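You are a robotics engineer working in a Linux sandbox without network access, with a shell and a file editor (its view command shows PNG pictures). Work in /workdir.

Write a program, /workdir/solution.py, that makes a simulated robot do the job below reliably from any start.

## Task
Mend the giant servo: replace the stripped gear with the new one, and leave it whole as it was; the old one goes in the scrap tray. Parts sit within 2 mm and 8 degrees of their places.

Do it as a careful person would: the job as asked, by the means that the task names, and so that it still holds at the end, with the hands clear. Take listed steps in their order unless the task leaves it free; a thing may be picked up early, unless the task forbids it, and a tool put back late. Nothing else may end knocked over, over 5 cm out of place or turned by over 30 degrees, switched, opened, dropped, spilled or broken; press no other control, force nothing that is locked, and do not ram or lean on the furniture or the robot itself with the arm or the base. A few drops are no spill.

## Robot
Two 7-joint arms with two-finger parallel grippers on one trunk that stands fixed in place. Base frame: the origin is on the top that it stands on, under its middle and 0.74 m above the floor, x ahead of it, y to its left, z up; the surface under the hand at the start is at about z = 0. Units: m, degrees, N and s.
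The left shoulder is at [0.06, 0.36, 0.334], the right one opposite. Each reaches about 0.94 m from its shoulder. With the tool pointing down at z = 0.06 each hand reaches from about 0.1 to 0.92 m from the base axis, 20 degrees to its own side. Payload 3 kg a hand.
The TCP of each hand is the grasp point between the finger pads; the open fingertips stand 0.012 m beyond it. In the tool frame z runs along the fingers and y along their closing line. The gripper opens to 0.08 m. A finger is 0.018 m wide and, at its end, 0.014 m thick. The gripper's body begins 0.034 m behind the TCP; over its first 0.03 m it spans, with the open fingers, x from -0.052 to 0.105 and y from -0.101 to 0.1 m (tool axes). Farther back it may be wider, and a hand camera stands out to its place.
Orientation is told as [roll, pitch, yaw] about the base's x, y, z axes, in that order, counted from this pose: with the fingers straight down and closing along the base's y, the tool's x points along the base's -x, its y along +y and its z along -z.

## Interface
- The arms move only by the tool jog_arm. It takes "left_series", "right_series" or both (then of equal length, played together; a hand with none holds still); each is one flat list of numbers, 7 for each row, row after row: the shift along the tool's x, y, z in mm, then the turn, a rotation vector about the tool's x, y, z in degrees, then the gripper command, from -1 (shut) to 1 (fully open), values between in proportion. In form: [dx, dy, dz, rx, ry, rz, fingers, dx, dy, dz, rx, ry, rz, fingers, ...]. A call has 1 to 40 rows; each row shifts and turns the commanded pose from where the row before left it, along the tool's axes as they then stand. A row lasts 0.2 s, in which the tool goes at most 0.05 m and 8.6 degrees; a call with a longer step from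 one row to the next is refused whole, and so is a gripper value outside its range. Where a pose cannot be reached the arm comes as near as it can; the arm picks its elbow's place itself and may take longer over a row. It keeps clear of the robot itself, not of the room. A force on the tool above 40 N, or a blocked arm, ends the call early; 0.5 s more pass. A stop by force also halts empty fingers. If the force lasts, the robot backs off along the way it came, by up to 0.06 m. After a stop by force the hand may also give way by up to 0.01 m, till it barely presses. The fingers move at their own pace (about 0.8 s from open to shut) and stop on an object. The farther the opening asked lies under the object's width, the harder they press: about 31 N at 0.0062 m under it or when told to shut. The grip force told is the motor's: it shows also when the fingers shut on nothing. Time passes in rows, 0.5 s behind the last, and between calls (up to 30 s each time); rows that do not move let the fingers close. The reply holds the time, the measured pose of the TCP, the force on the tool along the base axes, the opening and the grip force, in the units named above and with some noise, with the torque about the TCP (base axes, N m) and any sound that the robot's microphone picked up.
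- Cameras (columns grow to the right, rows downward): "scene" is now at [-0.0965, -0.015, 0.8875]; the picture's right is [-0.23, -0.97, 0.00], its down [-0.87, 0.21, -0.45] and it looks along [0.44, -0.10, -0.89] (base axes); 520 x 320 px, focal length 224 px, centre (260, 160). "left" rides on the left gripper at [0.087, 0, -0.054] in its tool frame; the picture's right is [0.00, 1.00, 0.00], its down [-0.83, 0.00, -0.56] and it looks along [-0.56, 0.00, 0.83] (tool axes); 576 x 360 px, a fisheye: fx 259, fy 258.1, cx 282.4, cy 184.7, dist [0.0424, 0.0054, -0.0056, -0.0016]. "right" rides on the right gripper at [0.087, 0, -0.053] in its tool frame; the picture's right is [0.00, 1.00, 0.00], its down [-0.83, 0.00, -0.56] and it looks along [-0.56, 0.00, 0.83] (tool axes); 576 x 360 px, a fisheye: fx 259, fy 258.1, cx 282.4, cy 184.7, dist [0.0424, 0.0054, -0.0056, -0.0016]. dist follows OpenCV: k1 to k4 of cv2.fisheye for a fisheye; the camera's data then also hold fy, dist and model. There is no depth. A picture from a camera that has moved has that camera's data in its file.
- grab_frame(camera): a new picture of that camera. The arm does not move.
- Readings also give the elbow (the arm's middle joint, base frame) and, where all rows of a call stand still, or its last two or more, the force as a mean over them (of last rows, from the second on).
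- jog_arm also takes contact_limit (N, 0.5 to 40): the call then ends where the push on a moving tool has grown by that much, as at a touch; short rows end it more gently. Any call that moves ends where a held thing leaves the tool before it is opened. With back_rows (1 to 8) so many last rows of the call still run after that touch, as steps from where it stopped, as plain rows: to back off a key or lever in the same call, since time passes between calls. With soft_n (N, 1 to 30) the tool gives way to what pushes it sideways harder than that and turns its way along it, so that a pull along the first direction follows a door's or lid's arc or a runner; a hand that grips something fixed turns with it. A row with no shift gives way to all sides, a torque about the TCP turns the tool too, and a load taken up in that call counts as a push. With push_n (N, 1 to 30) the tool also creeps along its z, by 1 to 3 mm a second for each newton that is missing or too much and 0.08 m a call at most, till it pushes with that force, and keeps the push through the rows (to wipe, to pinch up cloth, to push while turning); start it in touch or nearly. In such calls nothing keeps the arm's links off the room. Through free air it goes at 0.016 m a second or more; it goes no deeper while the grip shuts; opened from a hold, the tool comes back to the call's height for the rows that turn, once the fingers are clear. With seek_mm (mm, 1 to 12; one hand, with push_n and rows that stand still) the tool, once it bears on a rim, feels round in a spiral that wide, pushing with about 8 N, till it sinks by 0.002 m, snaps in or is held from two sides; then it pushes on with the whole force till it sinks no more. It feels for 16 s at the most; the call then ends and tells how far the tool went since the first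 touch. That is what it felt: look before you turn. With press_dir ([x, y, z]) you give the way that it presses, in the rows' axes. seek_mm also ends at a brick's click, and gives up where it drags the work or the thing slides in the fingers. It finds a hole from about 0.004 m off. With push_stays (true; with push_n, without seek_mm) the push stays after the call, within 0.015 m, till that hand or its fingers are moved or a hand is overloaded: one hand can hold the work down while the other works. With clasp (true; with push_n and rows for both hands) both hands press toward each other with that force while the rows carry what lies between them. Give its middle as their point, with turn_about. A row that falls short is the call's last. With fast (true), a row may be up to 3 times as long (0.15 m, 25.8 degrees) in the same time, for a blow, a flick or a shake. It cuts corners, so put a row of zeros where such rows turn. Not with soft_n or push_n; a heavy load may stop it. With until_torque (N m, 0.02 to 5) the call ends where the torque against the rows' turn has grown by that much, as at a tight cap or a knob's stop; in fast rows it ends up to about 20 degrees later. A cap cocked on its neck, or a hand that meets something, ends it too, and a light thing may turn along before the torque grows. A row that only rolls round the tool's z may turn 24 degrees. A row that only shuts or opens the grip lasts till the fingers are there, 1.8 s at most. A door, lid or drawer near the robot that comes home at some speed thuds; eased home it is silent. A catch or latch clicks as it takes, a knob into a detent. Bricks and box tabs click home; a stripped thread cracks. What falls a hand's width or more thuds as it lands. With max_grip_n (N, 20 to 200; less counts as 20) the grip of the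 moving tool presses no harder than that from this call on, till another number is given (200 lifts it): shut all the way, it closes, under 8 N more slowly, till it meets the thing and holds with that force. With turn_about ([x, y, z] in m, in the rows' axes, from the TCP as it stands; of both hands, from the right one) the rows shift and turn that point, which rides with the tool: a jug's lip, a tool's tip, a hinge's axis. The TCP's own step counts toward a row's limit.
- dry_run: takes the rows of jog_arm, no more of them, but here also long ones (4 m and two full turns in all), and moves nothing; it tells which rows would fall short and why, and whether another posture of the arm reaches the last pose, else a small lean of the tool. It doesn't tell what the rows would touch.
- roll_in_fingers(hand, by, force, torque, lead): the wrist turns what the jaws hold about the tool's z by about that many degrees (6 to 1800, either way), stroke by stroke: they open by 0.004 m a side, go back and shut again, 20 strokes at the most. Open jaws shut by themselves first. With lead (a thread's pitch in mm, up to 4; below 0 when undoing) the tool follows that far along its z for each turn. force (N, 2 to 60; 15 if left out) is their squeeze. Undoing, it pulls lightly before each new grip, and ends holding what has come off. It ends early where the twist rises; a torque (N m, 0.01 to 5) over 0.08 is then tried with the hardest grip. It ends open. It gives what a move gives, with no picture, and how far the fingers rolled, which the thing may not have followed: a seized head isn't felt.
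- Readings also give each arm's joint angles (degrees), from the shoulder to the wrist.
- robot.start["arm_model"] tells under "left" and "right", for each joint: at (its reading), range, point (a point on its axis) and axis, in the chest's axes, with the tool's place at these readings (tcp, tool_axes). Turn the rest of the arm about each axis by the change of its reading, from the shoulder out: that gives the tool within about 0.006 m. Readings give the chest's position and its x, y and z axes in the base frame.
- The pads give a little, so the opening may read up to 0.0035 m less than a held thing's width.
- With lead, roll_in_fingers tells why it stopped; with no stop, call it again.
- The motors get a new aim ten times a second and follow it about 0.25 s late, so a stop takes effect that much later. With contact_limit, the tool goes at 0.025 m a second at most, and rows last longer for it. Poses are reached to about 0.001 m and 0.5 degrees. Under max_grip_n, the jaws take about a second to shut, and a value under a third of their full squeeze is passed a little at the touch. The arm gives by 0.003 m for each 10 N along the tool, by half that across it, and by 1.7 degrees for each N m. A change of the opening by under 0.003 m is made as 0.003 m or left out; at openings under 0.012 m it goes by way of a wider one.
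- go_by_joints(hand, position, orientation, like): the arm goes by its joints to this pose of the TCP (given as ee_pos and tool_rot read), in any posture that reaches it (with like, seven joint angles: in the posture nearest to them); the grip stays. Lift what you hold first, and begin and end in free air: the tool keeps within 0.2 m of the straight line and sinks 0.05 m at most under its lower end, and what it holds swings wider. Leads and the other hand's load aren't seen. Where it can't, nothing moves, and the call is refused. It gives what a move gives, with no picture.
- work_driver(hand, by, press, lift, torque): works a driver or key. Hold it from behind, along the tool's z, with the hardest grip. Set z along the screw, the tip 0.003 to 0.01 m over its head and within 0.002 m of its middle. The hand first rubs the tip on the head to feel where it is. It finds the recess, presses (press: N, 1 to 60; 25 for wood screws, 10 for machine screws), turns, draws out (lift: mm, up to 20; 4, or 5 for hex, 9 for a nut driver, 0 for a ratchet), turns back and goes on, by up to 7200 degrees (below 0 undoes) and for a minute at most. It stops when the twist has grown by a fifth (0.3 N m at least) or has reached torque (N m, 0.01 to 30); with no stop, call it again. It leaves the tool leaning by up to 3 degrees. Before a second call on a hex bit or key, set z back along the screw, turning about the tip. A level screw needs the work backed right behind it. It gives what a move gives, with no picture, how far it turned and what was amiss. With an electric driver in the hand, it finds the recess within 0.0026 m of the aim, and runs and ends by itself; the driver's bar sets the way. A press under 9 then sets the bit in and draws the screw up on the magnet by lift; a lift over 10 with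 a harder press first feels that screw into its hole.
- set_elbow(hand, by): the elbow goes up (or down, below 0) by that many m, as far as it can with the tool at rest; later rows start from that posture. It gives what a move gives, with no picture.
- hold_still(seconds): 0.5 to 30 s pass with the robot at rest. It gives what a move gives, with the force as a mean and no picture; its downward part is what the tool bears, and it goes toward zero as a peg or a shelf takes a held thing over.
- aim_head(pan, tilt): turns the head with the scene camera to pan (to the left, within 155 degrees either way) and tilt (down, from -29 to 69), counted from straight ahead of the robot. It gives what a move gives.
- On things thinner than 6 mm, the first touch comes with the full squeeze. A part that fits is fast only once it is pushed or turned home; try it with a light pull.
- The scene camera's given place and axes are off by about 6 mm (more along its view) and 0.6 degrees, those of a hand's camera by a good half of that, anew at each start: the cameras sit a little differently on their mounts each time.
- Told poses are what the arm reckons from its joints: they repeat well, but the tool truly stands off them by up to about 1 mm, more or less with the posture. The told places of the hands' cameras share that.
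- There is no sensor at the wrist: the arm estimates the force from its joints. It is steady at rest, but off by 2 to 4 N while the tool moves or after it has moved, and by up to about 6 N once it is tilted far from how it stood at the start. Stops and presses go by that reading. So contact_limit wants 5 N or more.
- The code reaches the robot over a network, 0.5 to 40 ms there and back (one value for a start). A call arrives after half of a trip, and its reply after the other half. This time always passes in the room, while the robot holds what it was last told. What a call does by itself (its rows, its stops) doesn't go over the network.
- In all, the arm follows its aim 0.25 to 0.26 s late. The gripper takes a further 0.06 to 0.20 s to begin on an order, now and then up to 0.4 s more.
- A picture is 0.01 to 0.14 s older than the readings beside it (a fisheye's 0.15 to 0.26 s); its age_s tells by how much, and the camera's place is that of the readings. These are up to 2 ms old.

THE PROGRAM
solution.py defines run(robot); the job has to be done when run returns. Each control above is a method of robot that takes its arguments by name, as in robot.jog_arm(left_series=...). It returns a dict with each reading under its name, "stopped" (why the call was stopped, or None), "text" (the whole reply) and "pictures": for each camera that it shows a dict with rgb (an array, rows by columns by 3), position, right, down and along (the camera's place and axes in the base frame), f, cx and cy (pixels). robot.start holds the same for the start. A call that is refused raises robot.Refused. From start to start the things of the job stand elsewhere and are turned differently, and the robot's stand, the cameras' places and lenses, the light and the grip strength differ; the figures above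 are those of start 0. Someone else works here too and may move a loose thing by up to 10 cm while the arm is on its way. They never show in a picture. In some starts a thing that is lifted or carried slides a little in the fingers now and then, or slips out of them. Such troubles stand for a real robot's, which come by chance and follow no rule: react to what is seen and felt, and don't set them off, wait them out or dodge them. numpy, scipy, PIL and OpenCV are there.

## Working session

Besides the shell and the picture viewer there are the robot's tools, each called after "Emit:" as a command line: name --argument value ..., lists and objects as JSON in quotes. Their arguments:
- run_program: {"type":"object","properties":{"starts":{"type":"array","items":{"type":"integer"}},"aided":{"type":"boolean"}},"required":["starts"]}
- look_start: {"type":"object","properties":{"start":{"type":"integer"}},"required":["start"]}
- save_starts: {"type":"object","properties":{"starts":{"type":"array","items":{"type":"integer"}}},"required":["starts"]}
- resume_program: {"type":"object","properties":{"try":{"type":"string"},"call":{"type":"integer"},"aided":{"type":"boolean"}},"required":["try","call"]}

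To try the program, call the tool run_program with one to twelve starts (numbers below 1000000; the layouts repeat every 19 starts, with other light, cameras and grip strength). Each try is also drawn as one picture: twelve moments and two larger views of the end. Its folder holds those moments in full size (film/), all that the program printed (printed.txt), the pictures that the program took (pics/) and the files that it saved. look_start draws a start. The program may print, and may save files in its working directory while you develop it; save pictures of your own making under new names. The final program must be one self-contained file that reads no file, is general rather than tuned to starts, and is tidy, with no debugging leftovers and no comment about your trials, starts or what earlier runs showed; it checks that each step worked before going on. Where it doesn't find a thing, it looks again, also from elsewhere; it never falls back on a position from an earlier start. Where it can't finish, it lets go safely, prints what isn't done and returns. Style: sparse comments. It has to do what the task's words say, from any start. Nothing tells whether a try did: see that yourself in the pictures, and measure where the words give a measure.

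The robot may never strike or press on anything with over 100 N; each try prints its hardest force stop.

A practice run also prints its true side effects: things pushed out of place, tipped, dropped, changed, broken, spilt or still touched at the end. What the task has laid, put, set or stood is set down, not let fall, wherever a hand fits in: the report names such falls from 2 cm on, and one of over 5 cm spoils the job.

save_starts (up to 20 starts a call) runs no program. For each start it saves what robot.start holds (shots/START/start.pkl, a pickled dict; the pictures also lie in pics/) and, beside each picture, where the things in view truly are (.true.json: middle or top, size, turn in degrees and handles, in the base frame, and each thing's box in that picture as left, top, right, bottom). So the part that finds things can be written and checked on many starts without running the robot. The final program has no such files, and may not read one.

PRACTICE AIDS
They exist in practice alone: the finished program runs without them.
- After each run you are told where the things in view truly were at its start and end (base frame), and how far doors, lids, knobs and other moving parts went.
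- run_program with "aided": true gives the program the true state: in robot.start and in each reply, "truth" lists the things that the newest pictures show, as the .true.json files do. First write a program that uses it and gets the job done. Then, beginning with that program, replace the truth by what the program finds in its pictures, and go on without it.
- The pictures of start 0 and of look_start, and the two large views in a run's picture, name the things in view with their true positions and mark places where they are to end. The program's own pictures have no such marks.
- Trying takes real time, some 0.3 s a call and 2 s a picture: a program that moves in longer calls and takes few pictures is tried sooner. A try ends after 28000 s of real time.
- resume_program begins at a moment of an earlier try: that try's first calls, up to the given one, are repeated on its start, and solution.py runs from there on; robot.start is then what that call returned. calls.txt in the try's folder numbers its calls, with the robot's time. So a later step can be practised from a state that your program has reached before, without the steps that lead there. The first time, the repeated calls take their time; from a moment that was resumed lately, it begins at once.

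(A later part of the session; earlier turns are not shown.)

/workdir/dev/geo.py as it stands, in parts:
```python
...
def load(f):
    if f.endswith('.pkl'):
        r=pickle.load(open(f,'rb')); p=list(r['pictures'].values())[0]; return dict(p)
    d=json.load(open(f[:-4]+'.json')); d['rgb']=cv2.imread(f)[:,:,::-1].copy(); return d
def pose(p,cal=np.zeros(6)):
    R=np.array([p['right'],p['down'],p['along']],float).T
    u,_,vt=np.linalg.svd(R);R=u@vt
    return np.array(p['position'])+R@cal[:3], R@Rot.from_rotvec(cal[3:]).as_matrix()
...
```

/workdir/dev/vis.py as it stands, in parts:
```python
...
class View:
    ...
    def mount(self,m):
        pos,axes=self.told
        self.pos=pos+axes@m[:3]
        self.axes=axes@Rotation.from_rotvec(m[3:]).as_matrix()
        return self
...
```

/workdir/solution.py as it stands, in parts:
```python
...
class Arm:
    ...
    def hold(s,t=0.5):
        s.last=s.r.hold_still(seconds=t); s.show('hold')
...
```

View /tmp/m1.png

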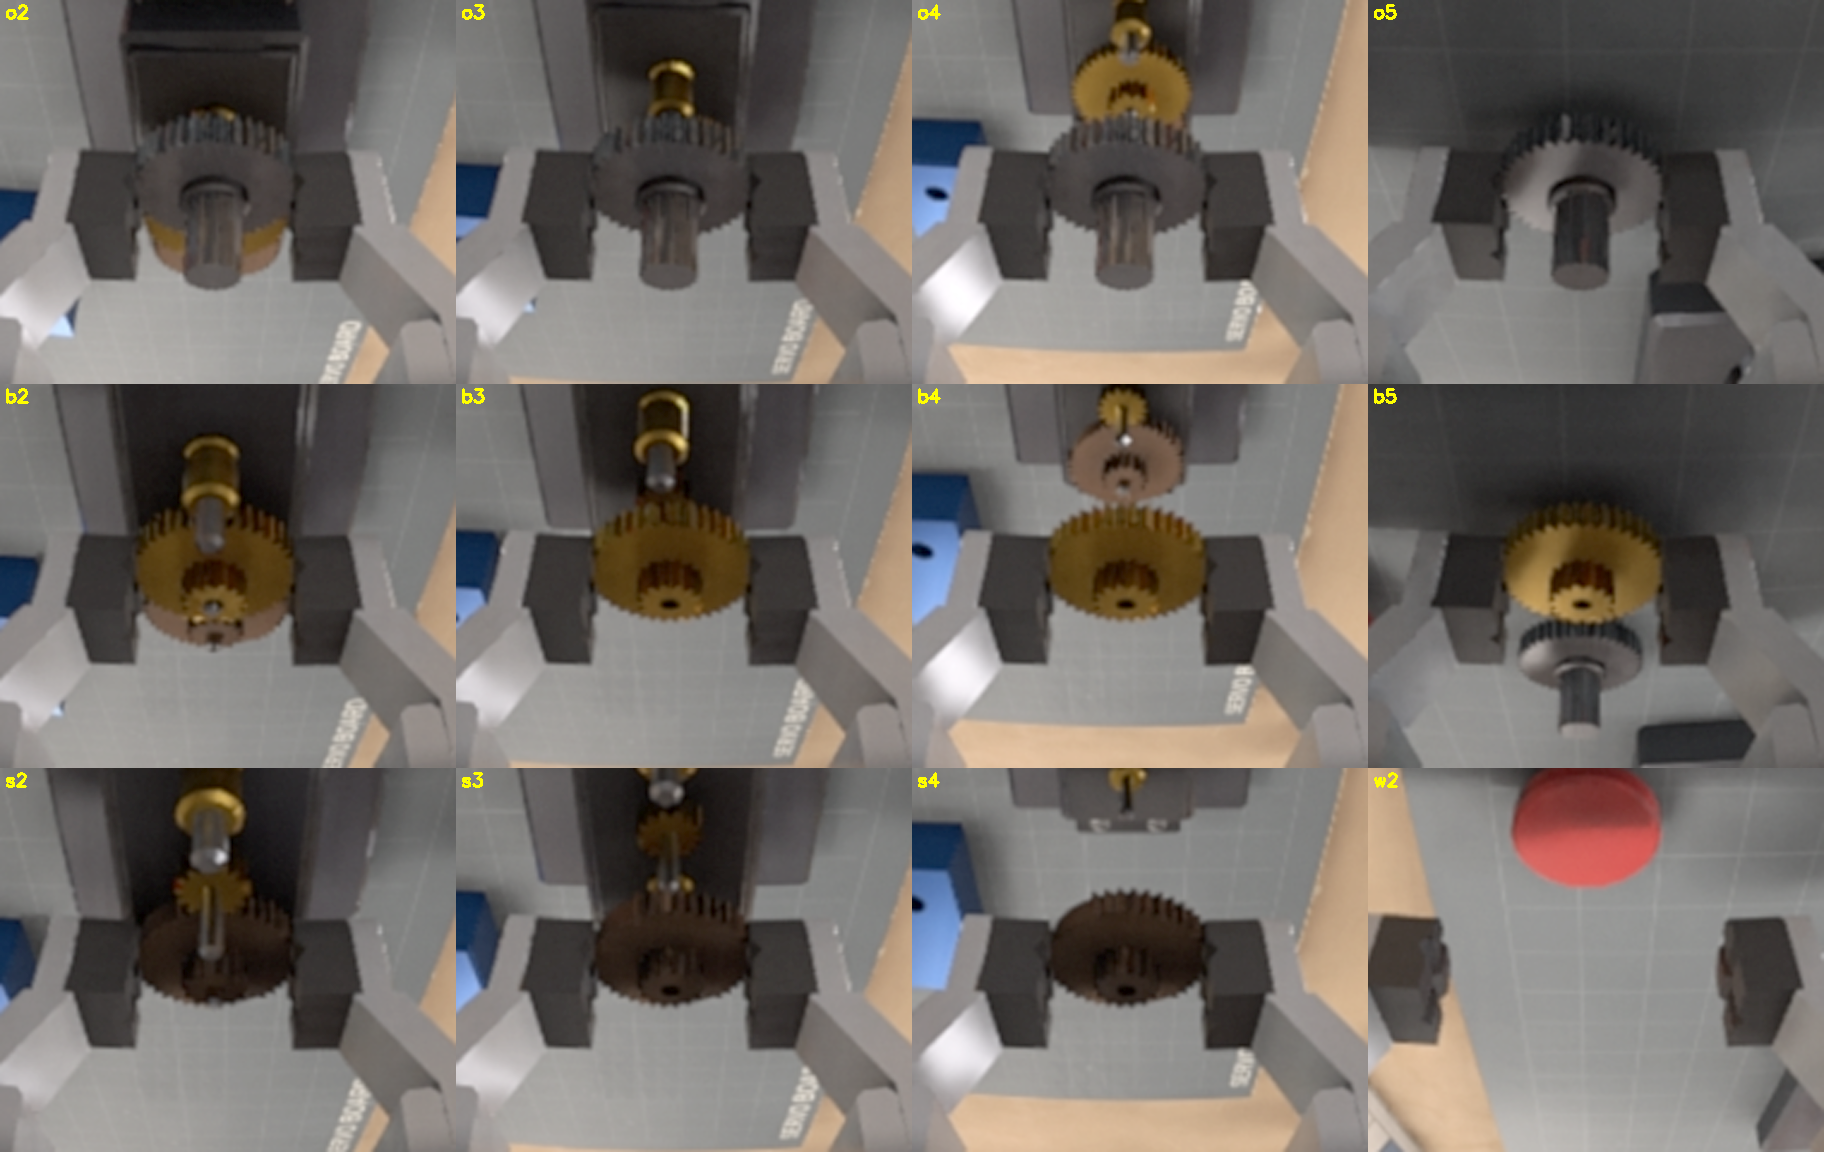

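```bash
cd /workdir; df -h . | tail -1; du -sh runs; cat > dev/a_vision.py <<'E'
"""Mends the giant servo. Lengths are in mm, angles in degrees; a pose is (x, y, z, yaw)."""
import cv2
import numpy as np
from scipy.optimize import least_squares
from scipy.spatial.transform import Rotation

MAT = 15.0
UP = np.array([0.0, 0.0, 1.0])


def spin(yaw):
    return Rotation.from_euler("z", yaw, degrees=True).as_matrix()


def place(pose, points):
    return np.asarray(points, float) @ spin(pose[3]).T + pose[:3]


def unplace(pose, points):
    return (np.asarray(points, float) - pose[:3]) @ spin(pose[3])


def shifted(pose, along=0.0, across=0.0, z=None, turn=0.0):
    x, y, own = place(pose, [along, across, 0.0])
    return np.array([x, y, own if z is None else z, pose[3] + turn])


def grid(half_x, half_y, step, z=0.0):
    nx, ny = round(half_x / step), round(half_y / step)
    x, y = np.meshgrid(np.arange(-nx, nx + 1) * step, np.arange(-ny, ny + 1) * step)
    return np.stack([x, y, np.full(x.shape, float(z))], -1)


class View:
    """A picture with its camera; mount corrects the camera's told place and axes."""

    def __init__(self, picture, mount=np.zeros(6)):
        self.rgb = np.asarray(picture["rgb"], np.float32)
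        u, _, vt = np.linalg.svd(np.array([picture[k] for k in ("right", "down", "along")]).T)
        self.told = 1000 * np.array(picture["position"]), u @ vt
        self.focal = np.array([picture["f"], picture.get("fy", picture["f"])])
        self.centre = np.array([picture["cx"], picture["cy"]])
        self.bend = picture["dist"] if picture.get("model") == "fisheye" else None
        self.remount(mount)

    def remount(self, mount):
        eye, axes = self.told
        self.eye = eye + axes @ mount[:3]
        self.axes = axes @ Rotation.from_rotvec(mount[3:], degrees=True).as_matrix()

    def project(self, points):
        q = (points - self.eye) @ self.axes
        if self.bend is None:
            return self.centre + self.focal * q[..., :2] / np.maximum(q[..., 2:], 1.0)
        r = np.linalg.norm(q[..., :2], axis=-1, keepdims=True) + 1e-9
        a = np.minimum(np.arctan2(r, q[..., 2:]), 1.6)
        a = a * np.polyval([*self.bend[::-1], 1.0], a * a)
        return self.centre + self.focal * q[..., :2] * a / r

    def pixels(self, uv, image=None):
        uv = uv.astype(np.float32)
        image = self.rgb if image is None else image
        return cv2.remap(image, uv[..., 0], uv[..., 1], cv2.INTER_CUBIC)

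    def at(self, points, image=None):
        return self.pixels(self.project(points), image)


def ramp(value, low, high):
    return np.clip((value - low) / (high - low), 0, 1)


def contrast(a, b):
    return (a - b) / (np.abs(a + b) + 12)


def red(c):
    return ramp(contrast(c[..., 0], c[..., 1]), 0.2, 0.42)


def blue(c):
    return ramp(contrast(c[..., 2], c[..., 0]), 0.1, 0.35)


def disc_mean(image, radius):
    n = int(np.ceil(radius))
    kernel = (np.linalg.norm(grid(n, n, 1), axis=-1) <= radius).astype(np.float32)
    return cv2.filter2D(image.astype(np.float32), -1, kernel / kernel.sum())


def peak(score):
    return np.unravel_index(np.argmax(score), score.shape)


def spot_servo(view):
    """Rough pose of the shut servo: a red disc on a blue block, amid the dark mat."""
    points = grid(300, 500, 2, 105) + [350, 0, 0]
    rgb = view.at(points)
    is_red, is_blue = red(rgb), blue(rgb)
    grey = rgb.mean(2)
    dark = ramp(-disc_mean(grey, 40) / np.percentile(view.rgb.mean(2), 85), -0.85, -0.5)
    score = disc_mean(is_red, 7) * (1 - ramp(disc_mean(is_red, 25), 0.15, 0.3))
    score *= ramp(disc_mean(is_blue, 28), 0, 0.08) * dark
    if score.max() < 0.15:
        return None
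    reach = np.linalg.norm(points - points[peak(score)], axis=-1)
    wheel = np.average(points, (0, 1), is_red * (reach < 24))
    cover = np.average(points, (0, 1), is_blue * (reach < 65) * reach)
    yaw = np.degrees(np.arctan2(*(cover - wheel)[1::-1]))
    return shifted(np.array([*wheel[:2], 0.0, yaw]), 19)
E
cat > dev/t4.py <<'E'
from a_vision import *
import pickle,json
np.set_printoptions(precision=1,suppress=True,linewidth=200)
for s in range(19):
    S=pickle.load(open(f'../shots/{s}/start.pkl','rb'))
    T=[t for t in json.load(open(f'../shots/{s}/pics/000_scene.true.json'))['things'] if t['name']=='gear cover']
    p=spot_servo(View(S['pictures']['scene']))
    print(s,T[0]['centre'] if T else None,p, S['pictures']['scene'].get('dist'),[spot_servo(View(S['pictures'][k])) for k in('left','right')])
E
cd dev; time python3 t4.py
```

```text
/dev/vda        252G  1.6G   80G   2% /
131M	runs
0 [0.275, 0.01, 0.083] [264.8  11.1   0.  104.5] None [None, None]
1 [0.275, 0.11, 0.083] [269.4 107.8   0.  107.1] None [array([282.8, 107.7,   0. ,  79.1]), None]
2 [0.275, 0.11, 0.083] [271.4 119.7   0.  111.6] None [None, None]
3 [0.225, 0.06, 0.083] [232.6  58.2   0.  109.2] None [None, None]
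4 [0.275, 0.11, 0.083] [271.2 105.1   0.  114.3] None [None, None]
5 [0.275, 0.11, 0.083] [276.8 120.4   0.  118. ] None [None, None]
6 [0.275, 0.11, 0.083] [272.1 111.9   0.  111.5] None [None, None]
7 [0.275, 0.11, 0.083] [264.  102.1   0.  117.7] None [None, None]
8 [0.275, 0.11, 0.083] [281.8 119.2   0.  108.7] None [array([489.9,  77.1,   0. ,  76.8]), None]
9 [0.275, 0.11, 0.083] None None [None, None]
10 [0.275, 0.11, 0.083] [276.9 104.7   0.  113.3] None [None, None]
11 [0.275, 0.11, 0.083] [276.5 106.7   0.  109.8] None [None, None]
12 [0.275, 0.11, 0.083] [277.4 103.5   0.  110.3] None [None, None]
13 [0.225, 0.11, 0.083] [221.4 117.    0.  105.5] None [None, None]
14 [0.275, 0.11, 0.083] [265.1 104.1   0.  109.2] None [None, None]
15 [0.275, 0.11, 0.083] None None [None, None]
16 [0.275, 0.11, 0.083] [267.5 109.8   0.  117.6] None [None, None]
17 [0.275, 0.11, 0.083] [269.1 108.4   0.  108.2] None [None, None]
18 [0.275, 0.11, 0.083] [265.3 112.3   0.  110.6] None [None, None]
real	0m4.619s
user	0m4.007s
sys	0m0.546s
```

```bash
cd /workdir/dev; cat > t5.py <<'E'
from a_vision import *
import pickle
ims=[]
for s in (0,9,15,8,4,12):
    S=pickle.load(open(f'../shots/{s}/start.pkl','rb'))
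    v=View(S['pictures']['scene']);P=grid(220,200,1,105)+[380,60,0]
    ims.append(v.at(P).clip(0,255).astype(np.uint8).transpose(1,0,2)[::-1,::-1,::-1])
    print(s,np.percentile(v.rgb.mean(2),85),v.at(np.array([[[275,91,114.],[275,135,97],[350,110,15]]])).round())
cv2.imwrite('/tmp/m1.png',np.vstack([np.hstack(ims[:3]),np.hstack(ims[3:])]))
E
python3 t5.py
```

```text
0 164.33333 [[[66. 66. 66.]
  [63. 63. 63.]
  [66. 66. 66.]]]
9 177.66667 [[[181. 159. 184.]
  [199. 254. 254.]
  [132. 132. 127.]]]
15 242.33333 [[[255. 155. 140.]
  [229. 255. 255.]
  [179. 172. 158.]]]
8 167.66667 [[[122.  63.  87.]
  [ 89. 173. 256.]
  [144.  88.  86.]]]
4 170.0 [[[196. 100. 103.]
  [127. 215. 255.]
  [100. 103. 107.]]]
12 161.0 [[[172.  74.  78.]
  [ 77. 149. 231.]
  [ 90.  79.  80.]]]
```

View /tmp/m1.png

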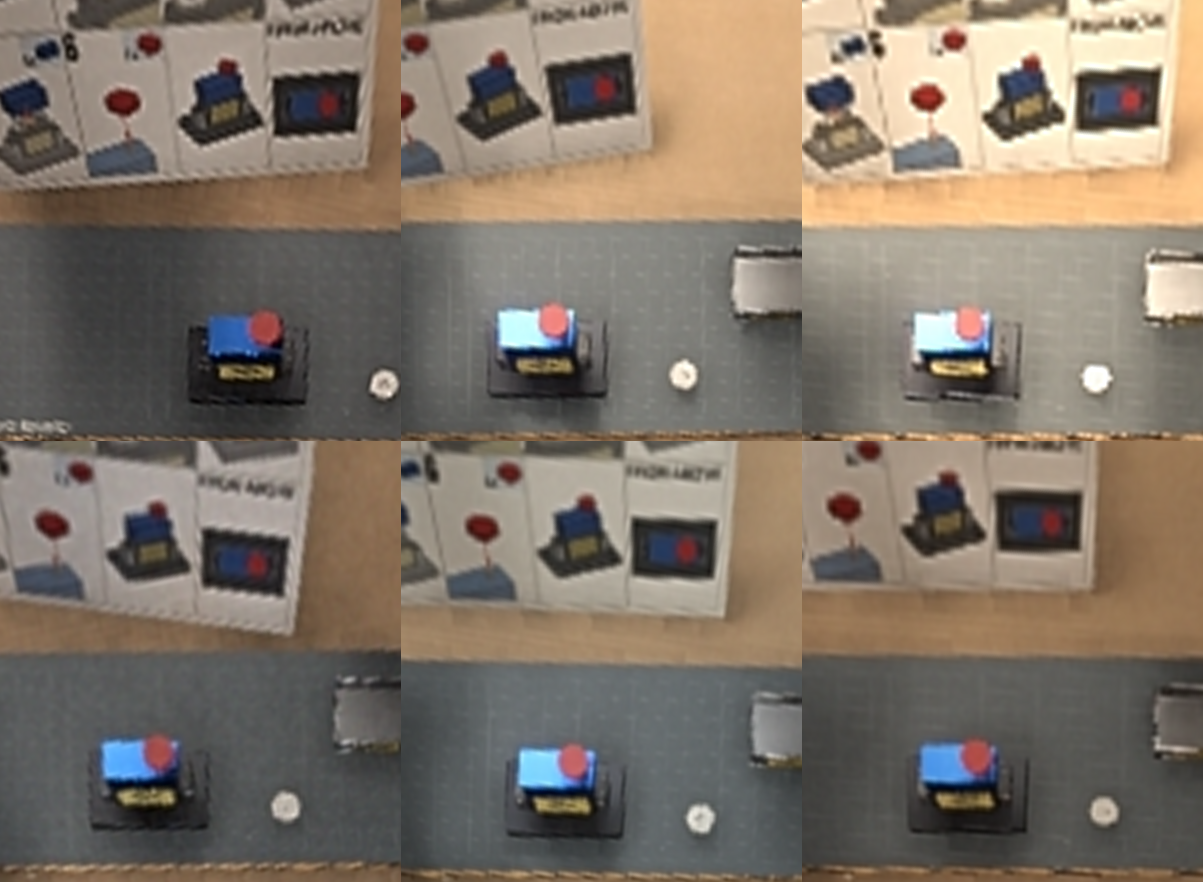

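```bash
cd /workdir/dev; python3 - <<'E'
s=open('a_vision.py').read()
i=s.index('def red(c)');j=s.index('def disc_mean')
s=s[:i]+'''def red(c):
    r, g, b = np.moveaxis(c, -1, 0)
    return ramp(contrast(r, g + np.maximum(g - b, 0)), 0.1, 0.28)


def blue(c):
    r, g, b = np.moveaxis(c, -1, 0)
    glare = ramp(b, 235, 250) * ramp(g - r, 5, 25)
    return np.maximum(ramp(contrast(b, r), 0.1, 0.3), glare)


'''+s[j:]
i=s.index('def spot_servo')
s=s[:i]+'''def spot_servo(view):
    """Rough pose of the shut servo: a red disc on a blue block, amid the dark mat."""
    points = grid(300, 500, 2, 105) + [350, 0, 0]
    rgb = view.at(points)
    is_red, is_blue = red(rgb), blue(rgb)
    score = disc_mean(is_red, 7) * (1 - ramp(disc_mean(is_red, 25), 0.15, 0.3))
    score *= ramp(disc_mean(is_blue, 28), 0, 0.08)
    best = peak(score / (disc_mean(rgb.mean(2), 45) + 20) ** 2)
    if score[best] < 0.2:
        return None
    reach = np.linalg.norm(points - points[best], axis=-1)
    wheel = np.average(points, (0, 1), is_red * (reach < 24))
    cover = np.average(points, (0, 1), is_blue * (reach < 65) * reach)
    yaw = np.degrees(np.arctan2(*(cover - wheel)[1::-1]))
    return shifted(np.array([*wheel[:2], 0.0, yaw]), PIN_GAP)
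'''
s=s.replace("MAT = 15.0\n","MAT = 15.0\nPIN_GAP = 18.9\n")
open('a_vision.py','w').write(s)
E
python3 t4.py
```

```text
0 [0.275, 0.01, 0.083] [265.4  11.2   0.  107.4] None [None, array([516.3, -92.9,   0. ,  91.6])]
1 [0.275, 0.11, 0.083] [270.1 107.4   0.  106.8] None [array([282.9, 107.4,   0. ,  79.3]), None]
2 [0.275, 0.11, 0.083] [271.8 119.6   0.  112. ] None [None, None]
3 [0.225, 0.06, 0.083] [232.9  57.9   0.  107.9] None [None, None]
4 [0.275, 0.11, 0.083] [272.5 105.2   0.  112.3] None [array([ 552.7,  137.7,    0. , -131. ]), array([514.4, -13.6,   0. ,  86.8])]
5 [0.275, 0.11, 0.083] [278.4 120.4   0.  114.9] None [None, None]
6 [0.275, 0.11, 0.083] [272.7 111.8   0.  111.9] None [None, None]
7 [0.275, 0.11, 0.083] [265.4 102.4   0.  115.2] None [None, None]
8 [0.275, 0.11, 0.083] [282.7 119.    0.  108.1] None [array([489.9,  77.7,   0. ,  76.4]), None]
9 [0.275, 0.11, 0.083] [269.6 123.6   0.  119.5] None [None, None]
10 [0.275, 0.11, 0.083] [277.7 104.3   0.  113.3] None [array([ 521.4,  115.9,    0. , -131.8]), None]
11 [0.275, 0.11, 0.083] [277.3 106.4   0.  110.6] None [array([ 545.1,   91.3,    0. , -139.7]), None]
12 [0.275, 0.11, 0.083] [278.  103.    0.  110.4] None [None, None]
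13 [0.225, 0.11, 0.083] [221.8 116.7   0.  105.6] None [array([ 482.4,   96.5,    0. , -132.3]), None]
14 [0.275, 0.11, 0.083] [265.9 103.8   0.  109.6] None [None, None]
15 [0.275, 0.11, 0.083] [265.7 109.1   0.  119.3] None [array([ 545.5,   79.9,    0. , -131. ]), array([519.2, -56.2,   0. ,  92.6])]
16 [0.275, 0.11, 0.083] [268.5 109.8   0.  115.5] None [None, None]
17 [0.275, 0.11, 0.083] [269.9 108.1   0.  108.7] None [array([517.5,  44.4,   0. ,  92.9]), None]
18 [0.275, 0.11, 0.083] [265.8 112.4   0.  112.1] None [None, None]
```

```bash
cd /workdir/dev; cat >> a_vision.py <<'E'


def drum(radius, low, high, along=0.0):
    """Outline of an upright cylinder as seen from an eye: points and their directions."""
    a = np.linspace(0, 2 * np.pi, 60, endpoint=False)
    out = np.stack([np.cos(a), np.sin(a), 0 * a], 1)

    def outline(eye):
        points = out * radius + [along, 0, high]
        points[np.sum((eye - points) * out, 1) > 0, 2] = low
        return points, np.cross(UP, out)

    return outline


def block(half_x, half_y, low, high):
    corners = np.array([[1, -1], [1, 1], [-1, 1], [-1, -1]]) * [half_x, half_y]
    normals = np.array([[1, 0], [0, 1], [-1, 0], [0, -1]])

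    def outline(eye):
        levels = np.where(np.sum((eye[:2] - corners) * normals, 1) > 0, low, high)
        loop = np.array([[*corners[(i + k) % 4], levels[i]] for i in range(4) for k in (0, 1)])
        points, ways = [], []
        for a, b in zip(loop, np.roll(loop, -1, 0)):
            length = np.linalg.norm(b - a)
            for s in np.arange(2, length - 1.9, 2.5):
                points.append(a + (b - a) * s / length)
                ways.append((b - a) / length)
        return np.array(points), np.array(ways)

    return outline


def find_edges(view, points, ways, colour, reach):
    """Where the colour really ends near each outline point: pixel, normal and trust."""
    uv = view.project(points)
    way = view.project(points + 0.1 * ways) - uv
    way /= np.linalg.norm(way, axis=1, keepdims=True) + 1e-12
    normal = way[:, ::-1] * [-1, 1]
    steps = np.arange(-reach - 2.5, reach + 2.6, 0.5)
    line = uv[:, None] + steps[:, None] * normal[:, None]
    profile = sum(view.pixels(line + k * way[:, None]) for k in (-1, 0, 1)) / 3
    slope = np.linalg.norm(profile[:, 2:] - profile[:, :-2], axis=2)[:, 3:-3]
    light = (profile[:, 8:] + profile[:, :-8]).mean(2) / 2
    tint = colour(profile)
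    merit = ramp(slope / (light + 20), 0, 0.25) ** 0.5 * ramp(tint[:, :-8] - tint[:, 8:], 0, 1)
    crest = (slope[:, 1:-1] >= slope[:, :-2]) & (slope[:, 1:-1] > slope[:, 2:])
    steps = steps[5:-5]
    merit = merit[:, 1:-1] * crest * np.exp(-0.8 * (steps / reach) ** 2)
    i, k = np.arange(len(uv)), merit.argmax(1)
    a, b, c = slope[i, k], slope[i, k + 1], slope[i, k + 2]
    offset = steps[k] + 0.25 * np.clip((a - c) / np.minimum(a - 2 * b + c, -1e-6), -1, 1)
    inside = np.all((uv > 4) & (uv < np.array(view.rgb.shape[1::-1]) - 5), 1)
    return uv + offset[:, None] * normal, normal, ramp(merit[i, k], 0.05, 0.4) * inside


def fit_outlines(views, shapes, pose, reaches, calibrate=False):
    """Fits x, y, yaw (and the camera's mount); also gives the share of the outline met."""
    pose = np.array(pose, float)
    prior = np.array([50, 50, 20, 3, 3, 5, 0.5, 0.5, 0.5][: 9 if calibrate else 3])
    x = np.zeros(len(prior))

    def moved(x):
        if calibrate:
            for view in views:
                view.remount(x[3:])
        return pose + [x[0], x[1], 0, x[2]]

    def misses(x):
        now = moved(x)
        return np.concatenate([np.sum((view.project(place(now, own)) - uv) * normal, 1)
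                               for view, own, uv, normal, _ in found])

    for reach in reaches:
        now, found = moved(x), []
        for view in views:
            for outline, colour in shapes:
                own, ways = outline(unplace(now, view.eye))
                edges = find_edges(view, place(now, own), ways @ spin(now[3]).T, colour, reach)
                found.append((view, own, *edges))
        trust = np.concatenate([entry[-1] for entry in found])
        x = least_squares(lambda x: np.r_[misses(x) * trust, 0.5 * x / prior], x,
                          loss="cauchy", f_scale=reach / 6).x
    return moved(x), np.mean((np.abs(misses(x)) < 1.2) & (trust > 0.3)), x[3:]


def find_teeth(view, pose, height, reach):
    """Middle of a gear's ring of 40 teeth near the pose, and how strongly it shows."""
    step, radius = 0.2, 14.2
    ring = grid(radius + 1.5, radius + 1.5, step)
    band = np.exp(-0.5 * ((np.linalg.norm(ring, axis=-1) - radius) / 0.35) ** 2)
    wave = band / band.sum() * np.exp(40j * np.arctan2(ring[..., 1], ring[..., 0]))
    half = reach + radius + 1.5
    image = np.log(view.at(place(pose, grid(half, half, step, height))).mean(2).clip(0) + 8)
    score = np.hypot(*(cv2.matchTemplate(image, part.astype(np.float32), cv2.TM_CCORR)
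                       for part in (wave.real, wave.imag)))
    row, col = peak(score)
    middle = (len(score) - 1) / 2
    return shifted(pose, (col - middle) * step, (row - middle) * step), score[row, col]


def detail(view):
    grey = np.log(view.rgb.mean(2) + 10)
    return cv2.GaussianBlur(grey, (0, 0), 1.0) - cv2.GaussianBlur(grey, (0, 0), 4.0)


class Landmark:
    """How the servo's plate edges and near bracket look, to follow it once it is open."""

    def __init__(self, view, pose):
        plate = grid(69, 44, 1, 27).reshape(-1, 3)
        rim = ((np.abs(plate[:, 1]) > 35) | (plate[:, 0] < -60)) & (plate[:, 0] < 30)
        bracket = grid(4.5, 12, 0.5, 58).reshape(-1, 3) - [43.5, 0, 0]
        self.points = np.vstack([plate[rim], bracket])[None]
        self.looks = view.at(place(pose, self.points), detail(view))[0]

    def follow(self, view, pose):
        image = detail(view)

        def looks(x):
            return view.at(place(pose + [x[0], x[1], 0, x[2]], self.points), image)[0]

        x = max(([dx, dy, turn] for dx in range(-4, 5) for dy in range(-4, 5)
                 for turn in (-3, -1.5, 0, 1.5, 3)), key=lambda x: looks(x) @ self.looks)
        x = np.array(x, float)
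        for _ in range(6):
            slopes = np.array([looks(x + d) - looks(x - d) for d in 0.3 * np.eye(3)]).T / 0.6
            x += np.linalg.lstsq(slopes, self.looks - looks(x), rcond=None)[0].clip(-1, 1)
        return pose + [x[0], x[1], 0, x[2]], np.corrcoef(looks(x), self.looks)[0, 1]
E
cat > b_hand.py <<'E'


class Trouble(Exception):
    pass


def tool_axes(aim):
    turn = Rotation.from_euler("xyz", aim[:2:-1], degrees=True).as_matrix()
    return turn @ np.diag([-1.0, 1.0, -1.0])


class Hand:
    """One arm. Its aim and its reading are (x, y, z, yaw, pitch, roll)."""

    def __init__(self, robot, side):
        self.robot, self.side = robot, side
        self.mount = np.zeros(6)
        self.fingers = 1.0
        self.heard = ""
        self.aim = np.zeros(6)
        self.read(robot.start)
        self.aim = self.at.copy()

    def read(self, reply):
        turn = np.array(reply[self.side + "_tool_rot"][::-1], float)
        turn[0] += 360 * round((self.aim[3] - turn[0]) / 360)
        self.at = np.r_[1000 * np.array(reply[self.side + "_ee_pos"]), turn]
        self.width = 1000 * reply[self.side + "_gripper_width"]
        self.force = np.array(reply[self.side + "_wrist_force"])
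        self.stopped = reply.get("stopped")
        self.heard += "".join(s for s in reply.get("text", "").split("\n") if "heard" in s)

    def jog(self, aims, **options):
        """Plays one row for each aim; False if the call was stopped."""
        for first in range(0, len(aims), 40):
            rows = []
            for aim in aims[first:first + 40]:
                axes = tool_axes(self.aim)
                turn = Rotation.from_matrix(axes.T @ tool_axes(aim)).as_rotvec(degrees=True)
                rows += [*(axes.T @ (aim[:3] - self.aim[:3])), *turn, self.fingers]
                self.aim = aim.copy()
            series = {self.side + "_series": [float(v) for v in rows]}
            self.read(self.robot.jog_arm(**series, **options))
            if self.stopped:
                if "as much as was asked" in self.stopped:
                    self.aim[2] = self.at[2]
                else:
                    self.aim = self.at.copy()
                return False
        return True

    def path(self, goals, pace):
        aims, last = [], self.aim
        for goal in goals:
            goal = np.r_[goal, np.zeros(6 - len(goal))]
            way = goal - last
            count = int(np.ceil(max(np.linalg.norm(way[:3]) / pace, np.linalg.norm(way[3:]) / 8)))
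            if count:
                aims += [last + way * k / count for k in range(1, count + 1)] + [goal]
            last = goal
        return aims or [last]

    def go(self, *goals, pace=30):
        if not self.jog(self.path(goals, pace)):
            raise Trouble("the arm was stopped: " + self.stopped)
        if np.linalg.norm(self.at[:3] - self.aim[:3]) > 5:
            self.aim = self.at.copy()
            raise Trouble("a place is out of reach")

    def settle(self, goal, within=0.35, axes=(1, 1, 1)):
        """Nudges the aim till the reading is at the goal."""
        for _ in range(4):
            miss = (goal[:3] - self.at[:3]) * axes
            if np.linalg.norm(miss) < within:
                break
            self.jog([self.aim + [*miss, 0, 0, 0]])

    def lower(self, z, limit, pace=1.0):
        """Goes straight down; True if it touches something on the way."""
        goal = np.r_[self.aim[:2], z, self.aim[3:]]
        return not self.jog(self.path([goal], pace), contact_limit=limit)

    def rise(self, z, pace=8):
        if z > self.aim[2]:
            self.jog(self.path([np.r_[self.aim[:2], z, self.aim[3:]]], pace))

    def open(self, width):
        self.fingers = max(width / 40 - 1, -1.0)
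        self.jog([self.aim], max_grip_n=60)

    def look(self):
        picture = self.robot.grab_frame(camera=self.side)["pictures"][self.side]
        return View(picture, self.mount)
E
cat > c_job.py <<'E'


class Part:
    def __init__(self, name, along, seat, height, width, disc=None, shape=None):
        self.name, self.along, self.seat = name, along, seat
        self.height, self.width, self.disc, self.shape = height, width, disc, shape
        self.pose = None
        self.hold = None


WHEEL = (drum(15.85, 6.2, 12.0), red)
COVER = (block(36.6, 17.15, 0.4, 28.0), blue)
SHUT = [(drum(15.85, 107.2, 113.0, -PIN_GAP), red), (block(36.6, 17.15, 69.4, 97.0), blue)]
CRUISE = 145.0


class Job:
    def __init__(self, robot):
        self.robot = robot
        self.hand, self.other = Hand(robot, "right"), Hand(robot, "left")
        self.wheel = Part("wheel", -PIN_GAP, 101, 13, 31, shape=WHEEL)
        self.cover = Part("cover", 0, 69, 28, 34.6, shape=COVER)
        self.output = Part("output gear", -PIN_GAP, 85, 22, 26.4, disc=6)
        self.brass = Part("brass gear", 0, 79, 10, 26.4, disc=5)
        self.old = Part("stripped gear", PIN_GAP, 74, 10, 26.4, disc=5)
        self.new = Part("new gear", PIN_GAP, 74, 10, 26.4, disc=5)

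    def travel(self, goal, height=CRUISE, pace=30):
        aim = self.hand.aim
        height = max(height, aim[2], goal[2])
        self.hand.go([*aim[:2], height, aim[3]], [*goal[:2], height, goal[3]], goal, pace=pace)

    def find_servo(self):
        hand, other = self.hand, self.other
        other.go([*other.aim[:2], 400, 0], [450, 480, 400, 0], pace=45)
        rough = spot_servo(View(self.robot.start["pictures"]["scene"]))
        self.travel([rough[0] + 30, rough[1], 320, 0], 320, 45)
        rough = spot_servo(hand.look())
        self.note("rough", rough)
        self.travel([rough[0] + 75, rough[1], 200, 0], pace=45)
        rough = spot_servo(hand.look())
        self.note("rough", rough)
        views = []
        for turn, ahead, z in ((-90, 25, 145), (90, 25, 145), (0, -20, 145), (0, 0, 200), (0, 30, 145)):
            self.travel(shifted(shifted(rough, turn=turn), ahead, z=z))
            views.append(hand.look())
        self.servo, met, hand.mount = fit_outlines(views, SHUT, rough, (20, 14, 8, 4, 2.5, 2), True)
        self.note("servo", self.servo, met, hand.mount)
        self.landmark = Landmark(views[-1], self.servo)

    def check_servo(self):
        self.travel(shifted(self.servo, 30, z=CRUISE))
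        view = self.hand.look()
        self.servo, match = self.landmark.follow(view, self.servo)
        self.note("servo", self.servo, match)
        return view

    def seat(self, part):
        return shifted(self.servo, part.along, z=part.seat)

    def grip(self, part, above):
        hand = self.hand
        goal = shifted(part.pose, z=part.pose[2] + above)
        hand.fingers = (part.width + 15) / 40 - 1
        self.travel(goal + [0, 0, part.height + 8, 0], goal[2] + part.height + 8)
        hand.go(goal + [0, 0, 3, 0], pace=8)
        hand.lower(goal[2], 12, 1.5)
        hand.settle(goal)
        hand.open(0)
        if abs(hand.width - part.width) > 2:
            raise Trouble("missed the " + part.name)
        part.hold = unplace(hand.at[:4], part.pose[:3]) * [1, 0, 1]
        self.note("gripped", hand.at, part.hold, hand.width, hand.force)
        hand.look()

    def held(self, part):
        if abs(self.hand.width - part.width) > 2:
            raise Trouble("lost the " + part.name)

    def take_off(self, part):
        hand = self.hand
        self.check_servo()
        part.pose = self.seat(part)
        self.grip(part, {self.cover: 22, self.wheel: 14}.get(part, 11.5))
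        if part is self.cover:
            hand.heard = ""
            base = hand.aim + [0, 0, 1.5, 0, 0, 0]
            for k in range(10):
                hand.jog(hand.path([base + [0, 0, 0, 0, 0, (-1) ** k * (1.5 + 0.4 * k)]], 1))
                self.note("rock", k, hand.at, hand.force)
                if "pop" in hand.heard:
                    break
            hand.go(base + [0, 0, 1, 0, 0, 0])
        hand.rise(hand.aim[2] + 15, 3)
        hand.look()
        self.held(part)
        hand.rise(CRUISE)
        hand.look()
        self.held(part)

    def set_down(self, part, pose):
        hand = self.hand
        goal = shifted(pose, -part.hold[0], z=pose[2] + max(-part.hold[2], 12))
        self.travel(goal + [0, 0, 9, 0], pace=25)
        hand.look()
        self.held(part)
        touched = hand.lower(goal[2] - 4, 6)
        self.note("down", touched, hand.at, goal)
        part.pose = np.r_[place(hand.at[:4], part.hold)[:2], pose[2], hand.at[3]]
        hand.open(part.width + 10)
        hand.rise(hand.aim[2] + part.height + 10)

    def measure(self, part):
        self.hand.fingers = (part.width + 15) / 40 - 1
        self.travel(shifted(part.pose, 62, z=part.pose[2] + 50))
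        view = self.hand.look()
        if part.shape:
            part.pose, met, _ = fit_outlines([view], [part.shape], part.pose, (12, 6, 3, 2))
        else:
            part.pose, met = find_teeth(view, part.pose, part.disc, 8)
        self.note("measured " + part.name, part.pose, met)

    def fit(self, part):
        hand = self.hand
        self.measure(part)
        self.grip(part, {self.cover: 22, self.wheel: 14}.get(part, 12.7))
        hand.rise(hand.aim[2] + 12, 3)
        self.check_servo()
        self.held(part)
        goal = shifted(self.seat(part), -part.hold[0], z=part.seat - part.hold[2])
        clear = {self.wheel: 10, self.cover: 16}.get(part, 17)
        for dx, dy in [(0, 0), (1.2, 0), (-1.2, 0), (0, 1.2), (0, -1.2)]:
            aim = shifted(goal, dx, dy)
            self.travel(aim + [0, 0, clear, 0], 0, pace=8)
            hand.settle(aim, axes=(1, 1, 0))
            if not dx and not dy:
                hand.look()
            self.held(part)
            hand.heard = ""
            touched = hand.lower(goal[2] - 3, 7)
            self.note("insert", touched, hand.at - np.r_[goal, 0, 0], hand.force)
            if part.shape and hand.at[2] - goal[2] < 2.5:
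                hand.jog([hand.aim] * 10, push_n=28)
                self.note("press", hand.at - np.r_[goal, 0, 0], hand.force, hand.heard)
                hand.aim[2] = hand.at[2]
                if "snap" in hand.heard:
                    break
            elif hand.at[2] - goal[2] < 1.3:
                break
            hand.rise(goal[2] + clear, 4)
        else:
            raise Trouble("the " + part.name + " does not go on")
        hand.open(part.width + 12)
        hand.rise(CRUISE)

    def run(self):
        self.find_servo()
        home = self.servo.copy()
        spots = {self.wheel: (190, -70), self.cover: (215, 5), self.output: (95, -70), self.brass: (142, -70)}
        for part, spot in spots.items():
            self.take_off(part)
            self.set_down(part, shifted(home, *spot, z=MAT))
        self.take_off(self.old)
        self.travel(shifted(shifted(home, -250, -80, turn=-90), 40, z=CRUISE))
        self.hand.look()
        self.set_down(self.old, np.r_[self.true("scrap tray")[:2], 19, 0])
        self.new.pose = np.r_[self.true("new gear")[:2], 25, home[3]]
        for part in (self.new, self.brass, self.output, self.cover, self.wheel):
            self.fit(part)
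        self.check_servo()
E
cat > wrap.py <<'E'


import json, traceback
np.set_printoptions(precision=2, suppress=True, linewidth=220)
NAMES = ("servo wheel", "gear cover", "output gear", "brass gear", "stripped gear", "new gear", "giant servo", "scrap tray", "giant servo leaflet")


class Spy:
    def __init__(s, robot):
        s.r, s.start, s.Refused, s.n, s.known, s.log, s.last = robot, robot.start, robot.Refused, 0, {}, [], robot.start
        s.see(robot.start)

    def see(s, rep):
        for t in rep.get("truth", []):
            if t["name"] in NAMES and "centre" in t:
                now = [round(1000 * v) for v in t["centre"]] + [t.get("yaw"), t.get("tilt")]
                old = s.known.get(t["name"])
                if old != now:
                    p = np.array(s.last["right_ee_pos"]) * 1000
                    rel = np.array(now[:3]) - p
                    print("      T[%d] %s %s" % (s.n, t["name"], now), "rel %s" % rel.round(1) if np.linalg.norm(rel) < 30 else "")
                s.known[t["name"]] = now

    def __getattr__(s, name):
        def call(**k):
            rep = getattr(s.r, name)(**k)
            s.n += 1
            if "right_ee_pos" in rep:
                s.last = rep
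                extra = [l[:150] for l in rep["text"].split("\n") if not l.startswith(("left_", "right_", "chest", "head", "clock", "right joints", "left joints", "truth")) and "as much as was asked" not in l]
                if extra:
                    print("      X[%d] t=%.1f" % (s.n, rep["clock"]), extra)
            s.see(rep)
            s.log.append(dict(n=s.n, call=name, args={a: b for a, b in k.items() if "series" not in a}, truth=dict(s.known),
                              read={a: b for a, b in s.last.items() if a.startswith("right_") or a == "clock"}))
            return rep
        return call


def note(self, *a):
    print("[%d]" % self.robot.n, *[np.round(v, 3) if isinstance(v, (float, np.floating)) else v for v in a])
    self.robot.log[-1].setdefault("notes", []).append([v.tolist() if hasattr(v, "tolist") else v for v in a])


Job.note = note
Job.true = lambda self, name: np.array(self.robot.known[name], float)
_run = globals().get("run") or (lambda robot: Job(robot).run())


def run(robot):
    spy = Spy(robot)
    try:
        _run(spy)
    except Exception:
        print(traceback.format_exc()[-700:])
        try:
            spy.grab_frame(camera="right")
            spy.grab_frame(camera="scene")
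        except Exception:
            pass
    print("END t=%.0f calls=%d" % (spy.last["clock"], spy.n), spy.known)
    json.dump(spy.log, open("log.json", "w"))
E
cat > mk.sh <<'E'
cd /workdir/dev; cat a_vision.py b_hand.py c_job.py wrap.py > ../solution.py; python3 -m py_compile ../solution.py; wc -l ../solution.py
E
sh mk.sh
```

```text
567 ../solution.py
```

Emit:
run_program --starts '[0]' --aided true

```text
start 0: the program ran to its end; ended at 144 s after 120 calls; force stops 0; side effects: none; picture: runs/012_start0/film.png
truly, at the start (base frame, m): new gear middle [0.255, -0.14, 0.03], turned -90.0 degrees; output gear middle [0.275, -0.009, 0.096], turned -90.0 degrees; gear cover middle [0.275, 0.01, 0.083], turned -90.0 degrees; servo wheel middle [0.275, -0.009, 0.107], turned -90.0 degrees; scrap tray top [0.355, -0.24, 0.019], turned -90.0 degrees; giant servo leaflet middle [0.589, 0.096, 0.133], turned -86.0 degrees; club t-shirt middle [0.444, -0.465, 0.035], its own corners (two of the hem, then the upper outer ends) [[0.363, -0.461, 0.002], [0.439, -0.442, 0.001], [0.46, -0.563, 0.001], [0.383, -0.392, 0.003]], the middle of its top edge [0.535, -0.518, 0.002], 17% lying open; scrap tray middle [0.355, -0.24, 0.026], turned -90.0 degrees; carbon arm middle [0.658, -0.685, 0.213], turned -176.0 degrees
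truly, at the end (base frame, m): new gear middle [0.255, -0.14, 0.03], turned -90.0 degrees; brass gear middle [0.343, 0.151, 0.02], turned -90.0 degrees; output gear middle [0.343, 0.105, 0.026], turned -80.0 degrees; gear cover middle [0.268, 0.225, 0.029], turned -90.0 degrees; servo wheel middle [0.343, 0.2, 0.022], turned -90.0 degrees; stripped gear middle [0.355, -0.241, 0.024], turned 180.0 degrees; scrap tray top [0.355, -0.24, 0.019], turned -90.0 degrees; scrap tray middle [0.355, -0.24, 0.026], turned -90.0 degrees; giant servo middle [0.275, 0.01, 0.054], turned -90.0 degrees; servo board middle [0.315, 0.01, 0.015], turned -90.0 degrees; giant servo leaflet middle [0.589, 0.096, 0.133], turned -86.0 degrees; drone prop middle [0.441, 0.823, 0.136], turned 178.0 degrees
rass gear [274, 10, 100, -90.0, 0] rel [ 0.8  0.6 -5.4]
      T[87] brass gear [274, 10, 139, -90.0, 0] rel [ 0.6  0.7 -5.9]
      T[89] brass gear [342, 152, 30, -90.0, 0] rel [ 0.6  0.5 -6.2]
      T[91] brass gear [343, 151, 21, -90.0, 0] rel [ 0.7 -0.2 -6.8]
[91] down True [342.3 151.2  27.8  90.2  -0.2   0. ] [343.24 151.74  27.    90.3 ]
      T[92] brass gear [343, 151, 20, -90.0, 0] rel [ 0.6 -0.2 -7.8]
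[95] servo [273.68   9.35   0.    90.25] 0.944
      T[103] stripped gear [275, 29, 79, -90.0, 1] rel [ 1.1  0.8 -5.6]
[103] gripped [273.9  28.2  84.6  90.2  -0.1  -0.1] [  0.05   0.   -10.6 ] 26.4 [-0.2  0.8 -0.4]
      T[105] stripped gear [275, 29, 94, -90.0, 1] rel [ 1.2  0.7 -6. ]
      T[107] stripped gear [275, 29, 139, -90.0, 1] rel [ 1.3  0.9 -5.6]
      T[109] stripped gear [395, -242, 139, -180.0, 1] rel [ 1.2 -1.  -5. ]
      T[111] stripped gear [355, -240, 34, 180.0, 1] rel [ 0.6 -0.1 -5.2]
      T[113] stripped gear [355, -241, 26, 180.0, 1] rel [ 0.8 -0.9 -5.2]
[113] down True [ 354.2 -240.1   31.2    0.     0.    -0.1] [ 354.95 -240.     31.      0.  ]
      T[114] stripped gear [355, -241, 24, 180.0, 0] rel [ 0.8 -0.9 -7.2]
[117] measured new gear [ 254.2 -140.8   25.    90.3] 0.167
      X[118] t=143.7 ['right hand out of reach, approached as far as the arm can: row 5 (row 5: joint 4 at its end (1 is at the shoulder); short by 0.016 m and 0.0 degrees)']
61, in fit
    self.grip(part, {self.cover: 22, self.wheel: 14}.get(part, 12.7))
    ~~~~~~~~~^^^^^^^^^^^^^^^^^^^^^^^^^^^^^^^^^^^^^^^^^^^^^^^^^^^^^^^^
  File "solution.py", line 400, in grip
    self.travel(goal + [0, 0, part.height + 8, 0], goal[2] + part.height + 8)
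    ~~~~~~~~~~~^^^^^^^^^^^^^^^^^^^^^^^^^^^^^^^^^^^^^^^^^^^^^^^^^^^^^^^^^^^^^^
  File "solution.py", line 366, in travel
    self.hand.go([*aim[:2], height, aim[3]], [*goal[:2], height, goal[3]], goal, pace=pace)
    ~~~~~~~~~~~~^^^^^^^^^^^^^^^^^^^^^^^^^^^^^^^^^^^^^^^^^^^^^^^^^^^^^^^^^^^^^^^^^^^^^^^^^^^
  File "solution.py", line 310, in go
    raise Trouble("a place is out of reach")
<run_path>.Trouble: a place is out of reach

END t=144 calls=120 {'new gear': [255, -140, 30, -90.0, 0], 'output gear': [343, 105, 26, -80.0, 0], 'gear cover': [268, 225, 29, -90.0, 0], 'servo wheel': [343, 200, 22, -90.0, 0], 'giant servo leaflet': [589, 96, 133, -86.0, 0], 'scrap tray': [355, -240, 26, -90.0, 0], 'giant servo': [275, 10, 54, -90.0, 0], 'stripped gear': [355, -241, 24, 180.0, 0], 'brass gear': [343, 151, 20, -90.0, 0]}
```

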